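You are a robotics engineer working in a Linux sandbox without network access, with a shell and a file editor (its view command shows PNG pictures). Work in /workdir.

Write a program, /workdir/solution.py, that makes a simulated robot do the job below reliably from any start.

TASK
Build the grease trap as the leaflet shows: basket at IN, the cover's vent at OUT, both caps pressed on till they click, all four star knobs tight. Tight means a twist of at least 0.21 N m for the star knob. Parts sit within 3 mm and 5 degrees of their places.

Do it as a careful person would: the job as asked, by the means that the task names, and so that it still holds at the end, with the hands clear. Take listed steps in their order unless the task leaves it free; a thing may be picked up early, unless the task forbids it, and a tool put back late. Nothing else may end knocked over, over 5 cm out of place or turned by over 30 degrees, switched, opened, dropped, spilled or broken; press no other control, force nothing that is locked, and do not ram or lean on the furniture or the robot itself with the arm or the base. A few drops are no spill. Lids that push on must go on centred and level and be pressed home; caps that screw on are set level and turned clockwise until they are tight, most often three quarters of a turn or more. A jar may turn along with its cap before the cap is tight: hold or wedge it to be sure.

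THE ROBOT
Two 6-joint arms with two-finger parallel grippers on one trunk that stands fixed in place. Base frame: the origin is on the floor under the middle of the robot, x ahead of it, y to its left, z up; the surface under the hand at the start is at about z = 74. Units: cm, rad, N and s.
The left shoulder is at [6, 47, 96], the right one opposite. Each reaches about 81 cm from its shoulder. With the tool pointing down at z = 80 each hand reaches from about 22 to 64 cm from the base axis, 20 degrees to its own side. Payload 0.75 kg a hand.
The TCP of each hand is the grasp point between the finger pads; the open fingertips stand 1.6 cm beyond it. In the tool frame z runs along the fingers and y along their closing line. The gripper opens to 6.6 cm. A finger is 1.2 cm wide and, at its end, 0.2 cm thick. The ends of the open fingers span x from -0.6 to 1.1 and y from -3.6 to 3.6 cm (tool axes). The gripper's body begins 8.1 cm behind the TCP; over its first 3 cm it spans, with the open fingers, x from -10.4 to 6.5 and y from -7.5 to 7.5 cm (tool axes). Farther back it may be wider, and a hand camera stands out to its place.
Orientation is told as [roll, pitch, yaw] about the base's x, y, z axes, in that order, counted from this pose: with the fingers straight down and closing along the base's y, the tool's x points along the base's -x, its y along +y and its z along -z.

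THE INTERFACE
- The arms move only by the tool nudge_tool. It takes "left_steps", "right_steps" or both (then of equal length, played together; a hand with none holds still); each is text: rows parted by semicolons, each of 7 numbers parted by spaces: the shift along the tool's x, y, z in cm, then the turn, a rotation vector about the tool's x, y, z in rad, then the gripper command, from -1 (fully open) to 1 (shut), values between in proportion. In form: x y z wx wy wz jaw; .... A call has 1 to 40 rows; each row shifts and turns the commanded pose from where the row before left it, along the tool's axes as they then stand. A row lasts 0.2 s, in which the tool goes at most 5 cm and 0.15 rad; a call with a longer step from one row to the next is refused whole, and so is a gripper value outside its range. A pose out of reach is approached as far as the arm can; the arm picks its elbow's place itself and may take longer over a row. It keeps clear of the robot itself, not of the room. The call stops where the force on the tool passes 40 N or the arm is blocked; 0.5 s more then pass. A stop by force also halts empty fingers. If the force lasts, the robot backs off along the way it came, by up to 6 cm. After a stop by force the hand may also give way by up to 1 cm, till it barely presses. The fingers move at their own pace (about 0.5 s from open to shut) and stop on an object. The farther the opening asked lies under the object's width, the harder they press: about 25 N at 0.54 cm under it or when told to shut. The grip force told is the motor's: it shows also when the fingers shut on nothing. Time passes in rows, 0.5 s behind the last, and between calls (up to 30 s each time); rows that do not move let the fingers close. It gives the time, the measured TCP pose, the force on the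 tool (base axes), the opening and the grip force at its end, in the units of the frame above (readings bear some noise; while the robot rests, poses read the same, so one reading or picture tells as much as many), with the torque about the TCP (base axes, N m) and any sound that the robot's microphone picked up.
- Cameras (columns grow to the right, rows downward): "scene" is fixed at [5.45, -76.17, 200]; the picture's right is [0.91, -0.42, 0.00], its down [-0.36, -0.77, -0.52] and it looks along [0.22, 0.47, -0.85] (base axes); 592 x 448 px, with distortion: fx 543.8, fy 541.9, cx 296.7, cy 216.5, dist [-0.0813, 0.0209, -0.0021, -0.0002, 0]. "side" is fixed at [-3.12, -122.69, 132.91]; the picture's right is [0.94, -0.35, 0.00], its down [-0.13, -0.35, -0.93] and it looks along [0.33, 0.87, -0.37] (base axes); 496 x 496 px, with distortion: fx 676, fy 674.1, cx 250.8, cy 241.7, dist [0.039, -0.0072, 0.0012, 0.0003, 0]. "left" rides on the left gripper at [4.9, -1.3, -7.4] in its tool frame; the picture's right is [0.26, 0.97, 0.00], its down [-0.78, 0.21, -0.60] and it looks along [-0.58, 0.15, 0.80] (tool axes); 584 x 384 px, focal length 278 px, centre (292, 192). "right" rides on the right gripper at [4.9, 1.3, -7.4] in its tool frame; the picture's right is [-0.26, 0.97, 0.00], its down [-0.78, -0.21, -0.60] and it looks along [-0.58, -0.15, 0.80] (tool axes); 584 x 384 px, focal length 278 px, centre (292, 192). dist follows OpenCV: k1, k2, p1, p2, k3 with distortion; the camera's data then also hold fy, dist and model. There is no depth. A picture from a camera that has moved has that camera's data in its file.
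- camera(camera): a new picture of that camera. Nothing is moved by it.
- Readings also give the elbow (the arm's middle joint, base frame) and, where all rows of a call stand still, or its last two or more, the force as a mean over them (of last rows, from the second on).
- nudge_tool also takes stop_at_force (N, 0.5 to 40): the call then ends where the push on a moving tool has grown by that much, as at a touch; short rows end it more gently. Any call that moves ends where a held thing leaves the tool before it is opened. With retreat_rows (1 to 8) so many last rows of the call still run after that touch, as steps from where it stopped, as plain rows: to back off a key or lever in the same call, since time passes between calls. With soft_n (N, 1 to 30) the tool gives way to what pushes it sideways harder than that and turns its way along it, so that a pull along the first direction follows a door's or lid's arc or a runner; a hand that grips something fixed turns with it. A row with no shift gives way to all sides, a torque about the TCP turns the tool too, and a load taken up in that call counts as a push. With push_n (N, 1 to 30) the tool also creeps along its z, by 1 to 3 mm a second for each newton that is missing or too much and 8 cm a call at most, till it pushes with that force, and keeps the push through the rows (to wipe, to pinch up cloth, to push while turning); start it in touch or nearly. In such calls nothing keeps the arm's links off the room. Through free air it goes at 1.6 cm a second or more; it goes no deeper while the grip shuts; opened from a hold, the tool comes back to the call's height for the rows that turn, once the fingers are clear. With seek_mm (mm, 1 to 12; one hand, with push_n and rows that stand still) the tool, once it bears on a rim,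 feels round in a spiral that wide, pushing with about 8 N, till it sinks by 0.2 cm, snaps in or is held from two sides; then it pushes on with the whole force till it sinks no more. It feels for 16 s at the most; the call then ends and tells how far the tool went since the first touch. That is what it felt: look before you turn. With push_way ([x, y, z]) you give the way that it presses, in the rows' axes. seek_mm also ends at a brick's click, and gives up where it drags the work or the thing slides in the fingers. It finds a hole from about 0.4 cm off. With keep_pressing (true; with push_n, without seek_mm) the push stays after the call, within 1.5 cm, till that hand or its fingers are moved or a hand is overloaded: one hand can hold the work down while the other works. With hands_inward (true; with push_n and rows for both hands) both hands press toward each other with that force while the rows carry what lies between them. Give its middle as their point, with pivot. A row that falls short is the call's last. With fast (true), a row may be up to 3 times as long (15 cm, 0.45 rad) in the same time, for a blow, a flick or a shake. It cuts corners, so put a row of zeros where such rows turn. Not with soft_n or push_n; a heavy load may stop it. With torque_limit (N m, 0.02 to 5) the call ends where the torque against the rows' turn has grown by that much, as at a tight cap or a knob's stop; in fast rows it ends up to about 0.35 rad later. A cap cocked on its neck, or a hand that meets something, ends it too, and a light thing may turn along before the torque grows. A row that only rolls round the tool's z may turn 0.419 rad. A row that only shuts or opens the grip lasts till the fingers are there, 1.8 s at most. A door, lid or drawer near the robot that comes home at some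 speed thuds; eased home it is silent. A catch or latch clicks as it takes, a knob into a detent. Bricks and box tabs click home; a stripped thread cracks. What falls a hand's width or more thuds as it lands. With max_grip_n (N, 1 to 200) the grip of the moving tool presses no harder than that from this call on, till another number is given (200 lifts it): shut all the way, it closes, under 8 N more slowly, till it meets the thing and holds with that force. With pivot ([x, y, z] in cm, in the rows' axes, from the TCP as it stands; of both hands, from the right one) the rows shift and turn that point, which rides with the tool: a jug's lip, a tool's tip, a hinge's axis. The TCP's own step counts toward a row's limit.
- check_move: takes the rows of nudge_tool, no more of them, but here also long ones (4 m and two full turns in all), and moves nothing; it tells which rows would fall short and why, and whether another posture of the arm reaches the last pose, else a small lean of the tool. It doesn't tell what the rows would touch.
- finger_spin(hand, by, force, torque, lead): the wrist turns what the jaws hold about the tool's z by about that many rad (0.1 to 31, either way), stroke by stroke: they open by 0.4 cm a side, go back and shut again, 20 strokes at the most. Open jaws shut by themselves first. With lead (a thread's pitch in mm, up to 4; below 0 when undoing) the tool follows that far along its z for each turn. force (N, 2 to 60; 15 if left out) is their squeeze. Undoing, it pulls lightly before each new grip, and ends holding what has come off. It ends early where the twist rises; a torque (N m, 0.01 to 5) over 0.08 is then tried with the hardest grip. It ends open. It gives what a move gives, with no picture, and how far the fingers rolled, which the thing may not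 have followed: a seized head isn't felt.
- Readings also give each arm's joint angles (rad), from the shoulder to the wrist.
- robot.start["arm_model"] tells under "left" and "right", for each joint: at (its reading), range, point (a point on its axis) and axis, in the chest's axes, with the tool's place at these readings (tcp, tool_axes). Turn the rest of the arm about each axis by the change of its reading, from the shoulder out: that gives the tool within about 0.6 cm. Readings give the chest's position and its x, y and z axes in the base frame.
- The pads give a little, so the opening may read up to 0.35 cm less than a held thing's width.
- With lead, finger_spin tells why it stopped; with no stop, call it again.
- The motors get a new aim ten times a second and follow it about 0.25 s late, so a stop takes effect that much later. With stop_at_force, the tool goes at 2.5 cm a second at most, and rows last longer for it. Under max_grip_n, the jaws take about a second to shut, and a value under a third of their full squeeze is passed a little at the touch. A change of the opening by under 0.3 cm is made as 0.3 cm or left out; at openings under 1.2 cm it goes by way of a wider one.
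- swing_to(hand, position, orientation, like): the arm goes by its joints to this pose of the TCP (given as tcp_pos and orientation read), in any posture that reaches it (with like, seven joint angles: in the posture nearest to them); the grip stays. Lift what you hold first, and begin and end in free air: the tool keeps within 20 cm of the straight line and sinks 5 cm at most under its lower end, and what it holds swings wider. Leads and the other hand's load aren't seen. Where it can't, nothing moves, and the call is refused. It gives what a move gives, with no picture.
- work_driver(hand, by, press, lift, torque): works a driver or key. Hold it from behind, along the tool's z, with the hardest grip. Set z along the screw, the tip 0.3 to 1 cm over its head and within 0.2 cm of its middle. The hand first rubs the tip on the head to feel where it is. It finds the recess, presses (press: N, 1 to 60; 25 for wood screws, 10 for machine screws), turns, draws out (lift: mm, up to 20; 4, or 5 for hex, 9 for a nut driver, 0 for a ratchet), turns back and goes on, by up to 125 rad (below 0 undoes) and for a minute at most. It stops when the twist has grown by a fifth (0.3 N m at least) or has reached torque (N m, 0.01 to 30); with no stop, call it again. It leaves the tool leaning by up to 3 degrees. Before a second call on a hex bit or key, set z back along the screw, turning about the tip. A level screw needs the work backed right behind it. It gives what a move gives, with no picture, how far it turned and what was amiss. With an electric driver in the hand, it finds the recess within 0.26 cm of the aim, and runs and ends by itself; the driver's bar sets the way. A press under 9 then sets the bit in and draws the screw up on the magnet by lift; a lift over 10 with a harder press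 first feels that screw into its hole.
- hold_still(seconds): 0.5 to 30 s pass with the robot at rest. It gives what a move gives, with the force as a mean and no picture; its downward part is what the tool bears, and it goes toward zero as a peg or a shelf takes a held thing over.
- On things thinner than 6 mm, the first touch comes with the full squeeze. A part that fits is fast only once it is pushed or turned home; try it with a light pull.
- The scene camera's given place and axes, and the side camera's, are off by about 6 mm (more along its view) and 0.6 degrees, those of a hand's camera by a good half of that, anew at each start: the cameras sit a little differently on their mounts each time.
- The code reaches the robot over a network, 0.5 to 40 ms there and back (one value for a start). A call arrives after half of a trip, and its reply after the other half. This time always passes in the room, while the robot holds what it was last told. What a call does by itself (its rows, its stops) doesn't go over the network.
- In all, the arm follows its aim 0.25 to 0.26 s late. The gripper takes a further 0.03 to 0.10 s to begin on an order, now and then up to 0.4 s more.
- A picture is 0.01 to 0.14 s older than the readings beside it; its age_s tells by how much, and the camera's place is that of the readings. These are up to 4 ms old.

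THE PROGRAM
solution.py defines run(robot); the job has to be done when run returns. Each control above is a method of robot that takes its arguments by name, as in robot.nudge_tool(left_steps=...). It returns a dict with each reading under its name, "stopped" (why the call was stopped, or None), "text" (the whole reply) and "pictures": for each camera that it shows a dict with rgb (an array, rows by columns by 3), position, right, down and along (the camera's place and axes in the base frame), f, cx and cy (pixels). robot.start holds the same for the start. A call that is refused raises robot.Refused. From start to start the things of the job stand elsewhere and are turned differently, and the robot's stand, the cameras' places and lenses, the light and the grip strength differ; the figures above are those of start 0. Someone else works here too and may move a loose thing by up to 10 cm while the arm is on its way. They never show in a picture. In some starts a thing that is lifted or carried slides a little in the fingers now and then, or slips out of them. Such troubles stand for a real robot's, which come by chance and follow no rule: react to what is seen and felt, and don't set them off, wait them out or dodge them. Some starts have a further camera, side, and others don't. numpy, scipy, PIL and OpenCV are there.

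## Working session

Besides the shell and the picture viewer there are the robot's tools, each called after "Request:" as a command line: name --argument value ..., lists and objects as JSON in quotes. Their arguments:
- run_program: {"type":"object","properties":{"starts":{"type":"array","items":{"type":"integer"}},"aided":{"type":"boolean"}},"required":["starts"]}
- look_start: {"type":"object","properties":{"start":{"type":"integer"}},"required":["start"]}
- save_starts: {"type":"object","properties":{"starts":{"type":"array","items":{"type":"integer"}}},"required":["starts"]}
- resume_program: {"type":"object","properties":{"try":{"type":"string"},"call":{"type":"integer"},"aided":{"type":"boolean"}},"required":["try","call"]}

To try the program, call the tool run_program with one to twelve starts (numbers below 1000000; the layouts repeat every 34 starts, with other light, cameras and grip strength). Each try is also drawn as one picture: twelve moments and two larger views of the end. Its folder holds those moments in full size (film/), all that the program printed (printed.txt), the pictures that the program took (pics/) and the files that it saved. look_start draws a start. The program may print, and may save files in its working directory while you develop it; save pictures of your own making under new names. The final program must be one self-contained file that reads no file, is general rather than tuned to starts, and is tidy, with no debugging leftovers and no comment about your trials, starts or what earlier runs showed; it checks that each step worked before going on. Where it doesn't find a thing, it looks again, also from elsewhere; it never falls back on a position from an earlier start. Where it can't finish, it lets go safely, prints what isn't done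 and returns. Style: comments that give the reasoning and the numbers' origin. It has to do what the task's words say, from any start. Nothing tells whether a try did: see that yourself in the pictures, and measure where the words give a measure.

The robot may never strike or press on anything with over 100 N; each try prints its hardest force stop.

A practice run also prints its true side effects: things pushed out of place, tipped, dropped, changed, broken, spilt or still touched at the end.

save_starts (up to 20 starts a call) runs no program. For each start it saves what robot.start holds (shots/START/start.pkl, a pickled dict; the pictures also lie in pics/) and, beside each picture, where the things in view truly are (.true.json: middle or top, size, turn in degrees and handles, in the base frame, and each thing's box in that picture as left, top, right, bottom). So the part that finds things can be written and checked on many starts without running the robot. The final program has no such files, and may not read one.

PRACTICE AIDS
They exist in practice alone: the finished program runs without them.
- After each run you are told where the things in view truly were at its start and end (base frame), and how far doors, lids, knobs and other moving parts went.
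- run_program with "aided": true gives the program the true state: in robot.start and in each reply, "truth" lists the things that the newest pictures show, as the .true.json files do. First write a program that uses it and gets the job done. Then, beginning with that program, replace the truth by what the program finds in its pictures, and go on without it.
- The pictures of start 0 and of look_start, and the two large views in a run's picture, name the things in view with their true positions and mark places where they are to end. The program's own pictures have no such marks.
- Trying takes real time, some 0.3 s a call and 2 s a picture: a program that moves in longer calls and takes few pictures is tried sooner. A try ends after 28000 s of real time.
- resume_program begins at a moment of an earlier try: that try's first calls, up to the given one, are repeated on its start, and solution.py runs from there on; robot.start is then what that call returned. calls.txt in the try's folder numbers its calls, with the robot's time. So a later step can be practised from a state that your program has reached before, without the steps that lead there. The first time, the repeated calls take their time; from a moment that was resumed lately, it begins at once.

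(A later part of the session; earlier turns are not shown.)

Request:
run_program --starts '[11,12,13,14,15,16]' --aided true

```text
start 11: the program ran to its end; ended at 1414 s after 632 calls; force stops 0; side effects: none; picture: runs/061_start11/film.png
truly, at the start (base frame, cm): grease trap tank middle [59.1, -7.9, 81.2], turned 1.0 degrees; strainer basket middle [60.8, -45.1, 80.7], turned 79.0 degrees; weir plate middle [62.4, -28.4, 80.9], turned -94.0 degrees; scum plate middle [61.9, -35.6, 80.9], turned -94.0 degrees; weir plate middle [62.2, -32.0, 80.9], turned -94.0 degrees; scum plate middle [61.6, -39.2, 80.9], turned -94.0 degrees; inlet pipe middle [45.8, -29.6, 79.2], turned -94.0 degrees; outlet tee middle [42.0, -64.0, 76.3], turned 132.0 degrees; grease trap cover middle [69.6, 23.9, 76.8], turned -108.0 degrees; rodding cap middle [40.7, 21.1, 75.9], turned -21.0 degrees; star knob middle [55.1, 44.5, 74.8], turned 61.0 degrees; star knob middle [41.6, 44.1, 74.8], turned -75.0 degrees; star knob middle [48.9, 29.3, 75.6], turned 154.0 degrees; star knob middle [42.6, 33.8, 75.6], turned -70.0 degrees; vent cap middle [46.6, 12.3, 75.6], turned 28.0 degrees; lid board middle [55.1, 25.0, 74.4], turned -90.0 degrees
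truly, at the end (base frame, cm): grease trap tank middle [42.9, -4.0, 81.2], turned -92.0 degrees; strainer basket middle [60.8, -45.1, 80.7], turned 79.0 degrees; weir plate middle [42.9, -5.8, 80.5], turned -92.0 degrees; scum plate middle [61.9, -35.1, 80.9], turned -94.0 degrees; weir plate middle [62.2, -32.0, 80.9], turned -94.0 degrees; scum plate middle [61.6, -37.1, 82.0], turned -94.0 degrees; inlet pipe middle [45.8, -29.6, 79.2], turned -94.0 degrees; outlet tee middle [42.0, -64.0, 76.3], turned 132.0 degrees; grease trap cover middle [69.6, 23.9, 76.8], turned -108.0 degrees; rodding cap middle [40.7, 21.1, 75.9], turned -21.0 degrees; star knob middle [55.1, 44.5, 74.8], turned 61.0 degrees; star knob middle [41.6, 44.1, 74.8], turned -75.0 degrees; star knob middle [48.9, 29.3, 75.6], turned 154.0 degrees; star knob middle [42.6, 33.8, 75.6], turned -70.0 degrees; vent cap middle [46.6, 12.3, 75.6], turned 28.0 degrees; lid board middle [55.1, 25.0, 74.4], turned -90.0 degrees

start 12: the program ran to its end; ended at 1263 s after 606 calls; force stops 2, the hardest at 44 N; side effects: none; picture: runs/061_start12/film.png
truly, at the start (base frame, cm): grease trap tank middle [55.1, -7.7, 81.2], turned -92.0 degrees; strainer basket middle [62.5, -56.8, 80.3], turned -60.0 degrees; weir plate middle [62.5, -28.4, 80.9], turned -90.0 degrees; scum plate middle [62.5, -35.6, 80.9], turned -90.0 degrees; weir plate middle [62.5, -32.0, 80.9], turned -90.0 degrees; scum plate middle [62.5, -39.2, 80.9], turned -90.0 degrees; inlet pipe middle [46.0, -30.9, 79.2], turned -90.0 degrees; outlet tee middle [48.1, -49.7, 80.3], turned 126.0 degrees; grease trap cover middle [60.5, 25.0, 76.8], turned -90.0 degrees; rodding cap middle [43.0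, 19.7, 75.9], turned 68.0 degrees; star knob middle [44.9, 37.1, 75.6], turned 174.0 degrees; star knob middle [46.4, 43.7, 74.8], turned 105.0 degrees; star knob middle [45.6, 31.9, 75.6], turned 174.0 degrees; star knob middle [41.3, 29.4, 75.6], turned 180.0 degrees; vent cap middle [39.7, 10.2, 75.2], turned 8.0 degrees; lid board middle [55.0, 25.0, 74.4], turned -90.0 degrees
truly, at the end (base frame, cm): grease trap tank middle [46.6, -9.1, 81.2], turned -69.0 degrees; strainer basket middle [62.7, -56.9, 80.3], turned -63.0 degrees; weir plate middle [45.3, -5.3, 80.5], turned -69.0 degrees; scum plate middle [48.5, -13.5, 80.5], turned -69.0 degrees; weir plate middle [63.6, -32.5, 80.9], turned -91.0 degrees; scum plate middle [46.3, -8.0, 80.5], turned -69.0 degrees; inlet pipe middle [46.9, -30.7, 79.2], turned -91.0 degrees; outlet tee middle [48.6, -49.5, 80.3], turned 128.0 degrees; grease trap cover middle [60.5, 25.0, 76.8], turned -90.0 degrees; rodding cap middle [43.0, 19.7, 75.9], turned 68.0 degrees; star knob middle [44.9, 37.1, 75.6], turned 174.0 degrees; star knob middle [46.4, 43.7, 74.8], turned 105.0 degrees; star knob middle [45.6, 31.9, 75.6], turned 174.0 degrees; star knob middle [41.3, 29.4, 75.6], turned 180.0 degrees; vent cap middle [39.7, 10.2, 75.2], turned 8.0 degrees; trap parts board middle [55.8, -38.7, 79.1], turned -91.0 degrees

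start 13: the program ran to its end; ended at 1032 s after 453 calls; force stops 1, the hardest at 46 N; side effects: gt baffle3 is still touched; gt baffle1 was dropped, not set down; gt baffle3 was dropped, not set down; picture: runs/061_start13/film.png
truly, at the start (base frame, cm): grease trap tank middle [48.4, -7.4, 81.2], turned -5.0 degrees; strainer basket middle [59.8, -48.5, 80.7], turned 162.0 degrees; weir plate middle [52.1, -28.1, 80.9], turned -91.0 degrees; scum plate middle [52.0, -35.3, 80.9], turned -91.0 degrees; weir plate middle [52.1, -31.7, 80.9], turned -91.0 degrees; scum plate middle [52.0, -38.9, 80.9], turned -91.0 degrees; inlet pipe middle [35.6, -30.3, 79.2], turned -91.0 degrees; outlet tee middle [49.9, -49.7, 77.7], turned 13.0 degrees; grease trap cover middle [49.9, 24.6, 76.8], turned -92.0 degrees; rodding cap middle [34.2, 21.2, 75.9], turned 4.0 degrees; star knob middle [40.7, 44.9, 74.8], turned -142.0 degrees; star knob middle [31.7, 43.9, 74.8], turned 118.0 degrees; star knob middle [36.0, 30.7, 75.6], turned -173.0 degrees; star knob middle [30.9, 29.7, 75.6], turned 178.0 degrees; vent cap middle [33.5, 14.2, 75.6], turned 178.0 degrees; lid board middle [44.4, 24.8, 74.4], turned -92.0 degrees
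truly, at the end (base frame, cm): grease trap tank middle [39.3, -6.7, 81.2], turned -19.0 degrees; strainer basket middle [61.2, -50.9, 80.7], turned 167.0 degrees; weir plate middle [52.1, -30.8, 80.9], turned -86.0 degrees; scum plate middle [62.0, -35.6, 81.6], turned -81.0 degrees; weir plate middle [52.1, -34.4, 80.9], turned -86.0 degrees; scum plate middle [32.9, -1.6, 101.8], turned 136.0 degrees; inlet pipe middle [35.6, -34.9, 79.2], turned -86.0 degrees; outlet tee middle [47.4, -64.9, 76.3], turned 35.0 degrees; grease trap cover middle [49.9, 24.6, 76.8], turned -92.0 degrees; rodding cap middle [34.2, 21.2, 75.9], turned 4.0 degrees; star knob middle [40.7, 44.9, 74.8], turned -142.0 degrees; star knob middle [31.7, 43.9, 74.8], turned 118.0 degrees; star knob middle [36.0, 30.7, 75.6], turned -173.0 degrees; star knob middle [30.9, 29.7, 75.6], turned 178.0 degrees; vent cap middle [33.5, 14.2, 75.6], turned 178.0 degrees; lid board middle [44.4, 24.8, 74.4], turned -92.0 degrees

start 14: the program ran to its end; ended at 539 s after 269 calls; force stops 0; side effects: none; picture: runs/061_start14/film.png
truly, at the start (base frame, cm): grease trap tank middle [45.8, -1.7, 81.2], turned -102.0 degrees; strainer basket middle [64.7, -45.3, 80.7], turned -107.0 degrees; weir plate middle [57.1, -23.0, 80.9], turned -91.0 degrees; scum plate middle [57.0, -30.2, 80.9], turned -91.0 degrees; weir plate middle [57.1, -26.6, 80.9], turned -91.0 degrees; scum plate middle [57.0, -33.8, 80.9], turned -91.0 degrees; inlet pipe middle [40.6, -25.3, 79.2], turned -91.0 degrees; outlet tee middle [46.9, -53.1, 76.8], turned 33.0 degrees; grease trap cover middle [60.3, 28.8, 76.8], turned 166.0 degrees; rodding cap middle [37.5, 25.5, 75.9], turned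 180.0 degrees; star knob middle [42.5, 41.0, 75.6], turned 180.0 degrees; star knob middle [33.0, 41.0, 75.1], turned -90.0 degrees; star knob middle [42.5, 34.4, 75.6], turned 180.0 degrees; star knob middle [34.2, 31.1, 75.6], turned -73.0 degrees; vent cap middle [36.1, 16.7, 75.6], turned -72.0 degrees; lid board middle [50.0, 30.0, 74.4], turned -90.0 degrees
truly, at the end (base frame, cm): grease trap tank middle [40.0, -4.6, 81.2], turned -79.0 degrees; strainer basket middle [64.7, -45.3, 80.7], turned -107.0 degrees; weir plate middle [39.3, -0.6, 80.5], turned -79.0 degrees; scum plate middle [40.9, -9.2, 80.5], turned -79.0 degrees; weir plate middle [40.2, -6.3, 80.5], turned -79.0 degrees; scum plate middle [39.8, -3.5, 80.5], turned -79.0 degrees; inlet pipe middle [40.6, -25.3, 79.2], turned -91.0 degrees; outlet tee middle [46.9, -53.1, 76.8], turned 33.0 degrees; grease trap cover middle [60.3, 28.8, 76.8], turned 166.0 degrees; rodding cap middle [37.5, 25.5, 75.9], turned 180.0 degrees; star knob middle [42.5, 41.0, 75.6], turned 180.0 degrees; star knob middle [33.0, 41.0, 75.1], turned -90.0 degrees; star knob middle [42.5, 34.4, 75.6], turned 180.0 degrees; star knob middle [34.2, 31.1, 75.6], turned -73.0 degrees; vent cap middle [36.1, 16.7, 75.6], turned -72.0 degrees; trap parts board middle [49.5, -33.4, 79.1], turned -91.0 degrees

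start 15: the program ran to its end; ended at 635 s after 293 calls; force stops 0; side effects: none; picture: runs/061_start15/film.png
truly, at the start (base frame, cm): grease trap tank middle [49.1, -3.8, 81.2], turned 165.0 degrees; strainer basket middle [67.5, -42.2, 80.6], turned -102.0 degrees; weir plate middle [57.5, -23.4, 80.9], turned -90.0 degrees; scum plate middle [57.5, -30.6, 80.9], turned -90.0 degrees; weir plate middle [57.5, -27.0, 80.9], turned -90.0 degrees; scum plate middle [57.5, -34.2, 80.9], turned -90.0 degrees; inlet pipe middle [41.0, -25.9, 79.2], turned -90.0 degrees; outlet tee middle [50.0, -53.6, 76.3], turned -151.0 degrees; grease trap cover middle [55.4, 28.9, 76.8], turned -92.0 degrees; rodding cap middle [34.1, 26.6, 75.9], turned 36.0 degrees; star knob middle [44.8, 49.2, 74.8], turned 86.0 degrees; star knob middle [37.4, 49.1, 74.8], turned -154.0 degrees; star knob middle [41.7, 30.9, 75.6], turned 126.0 degrees; star knob middle [39.3, 39.8, 75.6], turned -90.0 degrees; vent cap middle [40.4, 14.9, 75.4], turned -129.0 degrees; lid board middle [49.9, 29.1, 74.4], turned -92.0 degrees
truly, at the end (base frame, cm): grease trap tank middle [44.8, -0.7, 81.2], turned -30.0 degrees; strainer basket middle [68.7, -43.9, 80.5], turned -77.0 degrees; weir plate middle [57.5, -23.4, 80.9], turned -90.0 degrees; scum plate middle [48.8, -3.0, 80.5], turned -30.0 degrees; weir plate middle [46.4, -1.5, 80.5], turned -30.0 degrees; scum plate middle [43.8, -0.2, 80.5], turned -30.0 degrees; inlet pipe middle [41.0, -25.9, 79.2], turned -90.0 degrees; outlet tee middle [50.0, -53.6, 76.3], turned -151.0 degrees; grease trap cover middle [55.4, 28.9, 76.8], turned -92.0 degrees; rodding cap middle [34.1, 26.6, 75.9], turned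 36.0 degrees; star knob middle [44.8, 49.2, 74.8], turned 86.0 degrees; star knob middle [37.4, 49.1, 74.8], turned -154.0 degrees; star knob middle [41.7, 30.9, 75.6], turned 126.0 degrees; star knob middle [39.3, 39.8, 75.6], turned -90.0 degrees; vent cap middle [40.4, 14.9, 75.4], turned -129.0 degrees; trap parts board middle [50.0, -33.9, 79.1], turned -90.0 degrees

start 16: the program ran to its end; ended at 531 s after 246 calls; force stops 0; side effects: none; picture: runs/061_start16/film.png
truly, at the start (base frame, cm): grease trap tank middle [44.8, 5.1, 81.2], turned -86.0 degrees; strainer basket middle [59.9, -35.8, 80.7], turned -142.0 degrees; weir plate middle [52.5, -13.4, 80.9], turned -90.0 degrees; scum plate middle [52.5, -20.6, 80.9], turned -90.0 degrees; weir plate middle [52.5, -17.0, 80.9], turned -90.0 degrees; scum plate middle [52.5, -24.2, 80.9], turned -90.0 degrees; inlet pipe middle [36.0, -15.9, 79.2], turned -90.0 degrees; outlet tee middle [28.8, -35.4, 76.8], turned 92.0 degrees; grease trap cover middle [50.5, 40.0, 76.8], turned -90.0 degrees; rodding cap middle [32.5, 35.5, 75.9], turned -180.0 degrees; star knob middle [36.3, 59.4, 74.8], turned -79.0 degrees; star knob middle [29.7, 58.6, 74.8], turned 66.0 degrees; star knob middle [36.6, 47.5, 75.6], turned 176.0 degrees; star knob middle [29.3, 44.1, 75.6], turned -38.0 degrees; vent cap middle [31.5, 28.4, 75.6], turned 179.0 degrees; lid board middle [45.0, 40.0, 74.4], turned -90.0 degrees
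truly, at the end (base frame, cm): grease trap tank middle [39.9, 3.7, 81.2], turned -20.0 degrees; strainer basket middle [59.9, -35.8, 80.7], turned -142.0 degrees; weir plate middle [41.7, 3.2, 80.5], turned -20.0 degrees; scum plate middle [44.4, 2.2, 80.5], turned -20.0 degrees; weir plate middle [36.2, 5.1, 80.5], turned -20.0 degrees; scum plate middle [38.9, 4.1, 80.5], turned -20.0 degrees; inlet pipe middle [36.0, -15.9, 79.2], turned -90.0 degrees; outlet tee middle [28.8, -35.4, 76.8], turned 92.0 degrees; grease trap cover middle [50.5, 40.0, 76.8], turned -90.0 degrees; rodding cap middle [32.5, 35.5, 75.9], turned -180.0 degrees; star knob middle [36.3, 59.4, 74.8], turned -79.0 degrees; star knob middle [29.7, 58.6, 74.8], turned 66.0 degrees; star knob middle [36.6, 47.5, 75.6], turned 176.0 degrees; star knob middle [29.3, 44.1, 75.6], turned -38.0 degrees; vent cap middle [31.5, 28.4, 75.6], turned 179.0 degrees; trap parts board middle [45.0, -23.9, 79.1], turned -90.0 degrees
```

```bash
cd /workdir; for s in 11 12 13 14 15 16; do echo "#### $s"; sed -n '/DROP/,$p' runs/061_start$s/out.txt | grep -E "DROP|STOP|rec (weir|scum)|^[a-z]|PASS|passed|confirm|take .*plate|Trace|GOFAIL" | cut -c1-125 | head -30; done
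```

```text
#### 11
108   DROP at (59.27 -38.96 97.26 y175.6 t157.8) 5 41
scum plate: TEST drop
122  rec scum plate False (61.89 -39.03 74.92 y-93.9 t1.4) E[ 0.14 -1.97 -0.98] Y-94 T21
scum plate: the scum plate is nowhere to be seen
157  rec scum plate True (55.99 -38.81 74.81 y-93.9 t22.9) E[-5.42  0.66 -1.57] Y-94 T21
157  take right scum plate 88
scum plate: the fingers missed the scum plate: they stand 0.0 cm apart
173  rec scum plate True (61.64 -35.40 74.49 y-94.1 t5.6) E[-0.16  0.29 -0.33] Y-94 T6
scum plate: no grasp reaches the scum plate and its place
181  rec scum plate False (55.94 -39.13 74.81 y-93.9 t23.4) E[-5.46  0.38 -1.59] Y-94 T21
scum plate: the scum plate is nowhere to be seen
210  rec weir plate True (62.15 -27.85 74.54 y-94.1 t1.3) E[-0.33  0.42 -0.26] Y-94 T0
210  take right weir plate 86
239   confirm True 0.67 n366 (1.72 0.02 0.14 y-0.1 t0.5) E[-0.46  0.13 -0.09] Y-92 T0 | tank (42.51 -3.85 74.12 y-91.3 t0.3) 
243  rec scum plate False (55.94 -39.13 74.81 y-93.9 t23.4) E[-5.46  0.38 -1.59] Y-94 T21
scum plate: the scum plate is nowhere to be seen
277  rec scum plate False (55.94 -39.13 74.81 y-93.9 t23.4) E[-5.46  0.38 -1.59] Y-94 T21
scum plate: the scum plate is nowhere to be seen
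310  rec scum plate False (55.94 -39.13 74.81 y-93.9 t23.4) E[-5.46  0.38 -1.59] Y-94 T21
scum plate: the scum plate is nowhere to be seen
343  rec scum plate False (55.94 -39.13 74.81 y-93.9 t23.4) E[-5.46  0.38 -1.59] Y-94 T21
scum plate: the scum plate is nowhere to be seen
376  rec scum plate False (55.94 -39.13 74.81 y-93.9 t23.4) E[-5.46  0.38 -1.59] Y-94 T21
scum plate: the scum plate is nowhere to be seen
409  rec scum plate False (55.94 -39.13 74.81 y-93.9 t23.4) E[-5.46  0.38 -1.59] Y-94 T21
scum plate: the scum plate is nowhere to be seen
442  rec scum plate False (55.94 -39.13 74.81 y-93.9 t23.4) E[-5.46  0.38 -1.59] Y-94 T21
scum plate: the scum plate is nowhere to be seen
475  rec scum plate False (55.94 -39.13 74.81 y-93.9 t23.4) E[-5.46  0.38 -1.59] Y-94 T21
scum plate: the scum plate is nowhere to be seen
#### 12
84   DROP at (60.06 -32.57 96.42 y179.3 t165.3) 6 43
weir plate: TEST drop
98  rec weir plate True (62.21 -28.12 74.77 y89.9 t0.3) E[-0.3  -0.18 -0.03] Y-90 T6
weir plate: no grasp reaches the weir plate and its place
106  rec weir plate True (62.13 -29.14 74.99 y-90.1 t7.0) E[-0.35 -0.5   0.14] Y-90 T6
106  take right weir plate 88
110    STOP nudge_tool stopped in row 6 (right hand): the force on the tool passed its limit at 40 N (the readings are from a
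114    STOP nudge_tool stopped in row 1 (right hand): the force on the tool passed its limit at 44 N (the readings are from a
weir plate: the weir plate did not come up
126  rec weir plate True (63.03 -28.00 75.86 y-90.9 t0.2) E[-0.48  0.38  1.06] Y-91 T0
126  take right weir plate 88
154   confirm True 0.70 n371 (-4.10 0.11 0.13 y0.0 t0.5) E[-0.36 -0.41  0.11] Y-70 T0 | tank (46.39 -8.36 74.30 y-70.4 t0.2) 
158  rec scum plate True (62.90 -39.55 74.80 y-91.0 t0.2) E[-0.38 -0.35 -0.  ] Y-91 T0
158  take right scum plate 86
184   confirm True 0.91 n187 (-1.12 -0.04 0.19 y-0.1 t0.4) E[-0.17 -0.26  0.13] Y-71 T0 | tank (46.20 -8.39 74.32 y-70.5 t0.1
189  rec weir plate True (61.94 -28.28 73.77 y89.2 t1.6) E[-1.77  4.36 -1.03] Y-91 T6
189  take right weir plate 111
weir plate: the fingers missed the weir plate: they stand 0.0 cm apart
205  rec weir plate True (62.68 -28.20 73.66 y89.0 t1.8) E[-1.11  4.32 -1.15] Y-91 T6
205  take right weir plate 60
weir plate: the fingers missed the weir plate: they stand 0.0 cm apart
224  rec weir plate True (62.67 -26.35 74.34 y89.2 t1.4) E[-1.01  6.02 -0.47] Y-91 T6
224  take right weir plate 108
weir plate: the weir plate is no longer where it was
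235  rec weir plate False (62.67 -26.35 74.34 y89.2 t1.4) E[-1.01  6.02 -0.47] Y-91 T6
weir plate: the weir plate is nowhere to be seen
269  rec weir plate True (62.10 -27.72 72.69 y89.0 t0.0) E[-1.51  4.78 -2.11] Y-91 T6
288  take right weir plate 57
weir plate: the fingers missed the weir plate: they stand 0.0 cm apart
300  rec scum plate True (62.95 -36.16 74.77 y-91.0 t0.5) E[-0.42 -0.51 -0.03] Y-91 T0
#### 13
84   DROP at (51.36 -37.54 102.81 y-178.4 t172.6) 12 37
scum plate: TEST drop
98  rec scum plate True (50.33 -37.80 74.95 y-91.2 t17.9) E[-1.63 -1.13 -0.15] Y-91 T6
scum plate: no grasp reaches the scum plate and its place
106  rec scum plate True (51.62 -35.25 74.67 y-91.2 t3.3) E[-0.36 -0.1  -0.14] Y-91 T6
106  take right scum plate 35
scum plate: the fingers missed the scum plate: they stand 0.9 cm apart
121  rec scum plate True (51.79 -35.38 74.59 y-90.8 t3.7) E[-0.46 -0.21 -0.22] Y-91 T6
121  take right scum plate 13
156    STOP nudge_tool stopped in row 12 (right hand): the force on the tool changed by as much as was asked; the commanded p
scum plate: the scum plate sticks 4.5 cm over its seat
167    STOP nudge_tool stopped in row 10 (right hand): it sank and bears again, or is held from two sides; the commanded pose
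180  rec scum plate True (50.92 -35.66 74.99 y-91.2 t4.9) E[-1.09 -0.63 -1.23] Y-91 T90
202  take right scum plate 61
scum plate: the scum plate does not go in
258    STOP nudge_tool stopped in row 19 (right hand): the force on the tool passed its limit at 46 N (the readings are from 
258   GOFAIL the right arm was stopped: stopped in row 19 (right hand): the force on the tool passed its limit at 46 N (the r
scum plate: the right arm was stopped: stopped in row 19 (right hand): the force on the tool passed its limit at 46 N (the re
scum plate: the scum plate did not come up
272  rec scum plate True (46.31 -40.79 75.96 y135.5 t104.6) E[-0.84  0.21 -2.48] Y90 T108
294  take right scum plate 125
302  PASS right
306  take left scum plate 51
scum plate: the scum plate is no longer where it was
331  rec scum plate True (46.37 -38.64 76.60 y138.8 t104.1) E[-0.51  0.55 -1.48] Y93 T105
354  take right scum plate 129
361  PASS right
365  take left scum plate 107
scum plate: the scum plate is no longer where it was
374  PASS right
#### 14
95   DROP at (56.72 -22.08 103.22 y179.6 t157.6) 12 39
weir plate: TEST drop
109  rec weir plate True (56.76 -22.37 74.63 y-90.7 t1.3) E[ 0.5  -0.74 -0.17] Y-90 T0
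109  take right weir plate 17
138   confirm True 0.70 n330 (-4.15 0.07 0.13 y-0.1 t0.7) E[ 0.54 -0.51 -0.05] Y-79 T0 | tank (40.52 -5.03 74.13 y-79.4 t0.5)
142  rec scum plate True (57.39 -34.37 74.60 y-91.3 t0.1) E[ 0.4  -0.58 -0.2 ] Y-91 T0
142  take right scum plate 86
170   confirm True 0.93 n171 (-1.11 0.09 0.21 y0.0 t0.2) E[ 0.46 -0.44 -0.01] Y-79 T0 | tank (40.58 -5.01 74.19 y-79.6 t0.2) 
175  rec weir plate True (57.37 -26.95 74.58 y-91.2 t1.1) E[ 0.33 -0.45 -0.22] Y-91 T0
175  take right weir plate 84
203   confirm True 0.80 n283 (1.73 -0.10 0.24 y0.1 t0.2) E[ 0.68 -0.52 -0.02] Y-79 T0 | tank (40.56 -5.03 74.18 y-79.7 t0.2) 
208  rec scum plate True (57.43 -30.73 74.59 y-91.3 t0.2) E[ 0.44 -0.55 -0.21] Y-91 T0
208  take right scum plate 11
269   confirm True 0.91 n185 (4.74 -0.01 0.23 y0.0 t0.2) E[ 0.5  -0.45 -0.04] Y-79 T0 | tank (40.50 -5.00 74.19 y-79.6 t0.5) 
#### 15
108   DROP at (53.04 -34.10 102.40 y-179.8 t165.2) 10 31
scum plate: TEST drop
122  rec scum plate False (57.08 -33.76 74.85 y-89.1 t1.0) E[-0.41 -3.47  0.05] Y-90 T2
128  rec scum plate True (56.02 -32.27 77.49 y-62.6 t73.6) E[-0.12  0.22 -0.09] Y-64 T72
151  take right scum plate 134
161  PASS right
165  take left scum plate 51
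173  passed
196   confirm True 0.75 n208 (-1.08 -0.10 0.17 y-0.0 t0.2) E[-0.3   0.03  0.06] Y-21 T0 | tank (45.37 0.77 74.26 y-20.5 t0.5)
201  rec weir plate True (57.35 -27.07 74.68 y-90.1 t0.4) E[-0.14 -0.03 -0.12] Y-90 T0
220  take right weir plate 88
261   confirm True 0.79 n241 (1.70 0.13 0.19 y0.1 t0.3) E[-0.37 -0.19  0.03] Y-30 T0 | tank (44.39 -0.75 74.24 y-29.6 t0.8) E
265  rec scum plate True (57.33 -30.56 74.77 y-89.9 t1.9) E[-0.12  0.03 -0.04] Y-90 T2
265  take right scum plate 88
293   confirm True 0.91 n172 (4.64 0.02 0.22 y0.0 t0.3) E[-0.3  -0.16 -0.03] Y-30 T0 | tank (44.39 -0.80 74.21 y-29.8 t0.4) E
#### 16
90   DROP at (50.64 -17.03 101.40 y179.8 t158.1) 9 27
weir plate: TEST drop
105  rec weir plate True (50.17 -15.75 74.83 y-90.6 t1.9) E[-0.5   0.7   0.03] Y-90 T4
105  take right weir plate 88
133   confirm True 0.72 n357 (-4.08 0.07 0.11 y-0.4 t0.7) E[ 0.47  0.12 -0.14] Y-20 T0 | tank (40.42 3.98 74.04 y-19.8 t0.2) 
137  rec scum plate True (52.74 -24.12 74.51 y-90.2 t0.0) E[ 0.24  0.08 -0.29] Y-90 T0
137  take right scum plate 88
167   confirm True 0.86 n208 (-1.07 0.03 0.19 y0.1 t0.4) E[ 0.46  0.11 -0.12] Y-20 T0 | tank (40.38 3.96 74.08 y-19.9 t0.2) E
172  rec weir plate True (52.90 -13.18 74.51 y-90.2 t0.4) E[ 0.42  0.18 -0.29] Y-90 T0
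172  take right weir plate 88
211   confirm True 0.77 n249 (1.75 0.02 0.21 y-0.4 t0.3) E[ 0.46  0.09 -0.12] Y-20 T0 | tank (40.36 3.83 74.09 y-20.0 t0.2) E
216  rec scum plate True (52.80 -20.49 74.47 y-90.1 t0.3) E[ 0.31  0.08 -0.33] Y-90 T0
216  take right scum plate 89
246   confirm True 0.83 n170 (4.71 0.07 0.06 y0.1 t0.4) E[ 0.43  0.1  -0.02] Y-20 T0 | tank (40.36 3.95 74.23 y-20.1 t0.6) E[
```

```bash
cd /workdir && ls dev tmp | head -100 && wc -l dev/m*_*.py && diff -rq dev tmp/dev_bak11 | head -30
```

```text
dev:
__pycache__
base.py
dbg.py
drv.py
head.txt
lab.py
m1_geom.py
m2_shape.py
m3_parts.py
m4_vision.py
m5_arm.py
m6_calib.py
m7_find.py
m8_world.py
m9_plan.py
ma_station.py
mb_handle.py
mc_insert.py
md_knob.py
me_main.py
offline.py
parfit.py
parts0.py
replay.py
rp.py
show.py

tmp:
T.pkl
a.png
a1.png
b.png
b1.png
b2.png
b3.png
build.py
c1.pkl
c2.pkl
cal.pkl
cal.py
col.pkl
crop.py
dev_bak0
dev_bak1
dev_bak10
dev_bak11
dev_bak2
dev_bak3
dev_bak4
dev_bak5
dev_bak6
dev_bak7
dev_bak8
dev_bak9
e1.py
e100.py
e101.py
e110.py
e111.py
e112.py
e2.py
e3.py
e4.py
e90.py
e91.py
e92.py
e93.py
e94.py
ed.py
lg.py
m0.png
m1.png
m2.png
m2_like.py
m3.png
mk.py
mont.py
mt.py
o1.txt
o2.txt
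ov.py
plot.py
pv.py
sm.py
sol_v2.py
sol_v3.py
sol_v4.py
sol_v4_pre.py
stations.pkl
t1.py
t10.py
t100.py
t11.py
t12.py
t120.py
t121.py
t122.py
t123.py
t13.py
   103 dev/m1_geom.py
   123 dev/m2_shape.py
   118 dev/m3_parts.py
   210 dev/m4_vision.py
   309 dev/m5_arm.py
   101 dev/m6_calib.py
   196 dev/m7_find.py
   357 dev/m8_world.py
   274 dev/m9_plan.py
   171 dev/ma_station.py
   129 dev/mb_handle.py
   364 dev/mc_insert.py
   138 dev/md_knob.py
   179 dev/me_main.py
  2772 total
Files dev/__pycache__/drv.cpython-313.pyc and tmp/dev_bak11/__pycache__/drv.cpython-313.pyc differ
Files dev/__pycache__/m7_find.cpython-313.pyc and tmp/dev_bak11/__pycache__/m7_find.cpython-313.pyc differ
Files dev/__pycache__/m8_world.cpython-313.pyc and tmp/dev_bak11/__pycache__/m8_world.cpython-313.pyc differ
Files dev/__pycache__/m9_plan.cpython-313.pyc and tmp/dev_bak11/__pycache__/m9_plan.cpython-313.pyc differ
Files dev/__pycache__/ma_station.cpython-313.pyc and tmp/dev_bak11/__pycache__/ma_station.cpython-313.pyc differ
Files dev/__pycache__/mb_handle.cpython-313.pyc and tmp/dev_bak11/__pycache__/mb_handle.cpython-313.pyc differ
Files dev/__pycache__/mc_insert.cpython-313.pyc and tmp/dev_bak11/__pycache__/mc_insert.cpython-313.pyc differ
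Files dev/__pycache__/me_main.cpython-313.pyc and tmp/dev_bak11/__pycache__/me_main.cpython-313.pyc differ
Files dev/drv.py and tmp/dev_bak11/drv.py differ
Files dev/m7_find.py and tmp/dev_bak11/m7_find.py differ
Files dev/m8_world.py and tmp/dev_bak11/m8_world.py differ
Files dev/m9_plan.py and tmp/dev_bak11/m9_plan.py differ
Files dev/ma_station.py and tmp/dev_bak11/ma_station.py differ
Files dev/mb_handle.py and tmp/dev_bak11/mb_handle.py differ
Files dev/mc_insert.py and tmp/dev_bak11/mc_insert.py differ
Files dev/me_main.py and tmp/dev_bak11/me_main.py differ
```

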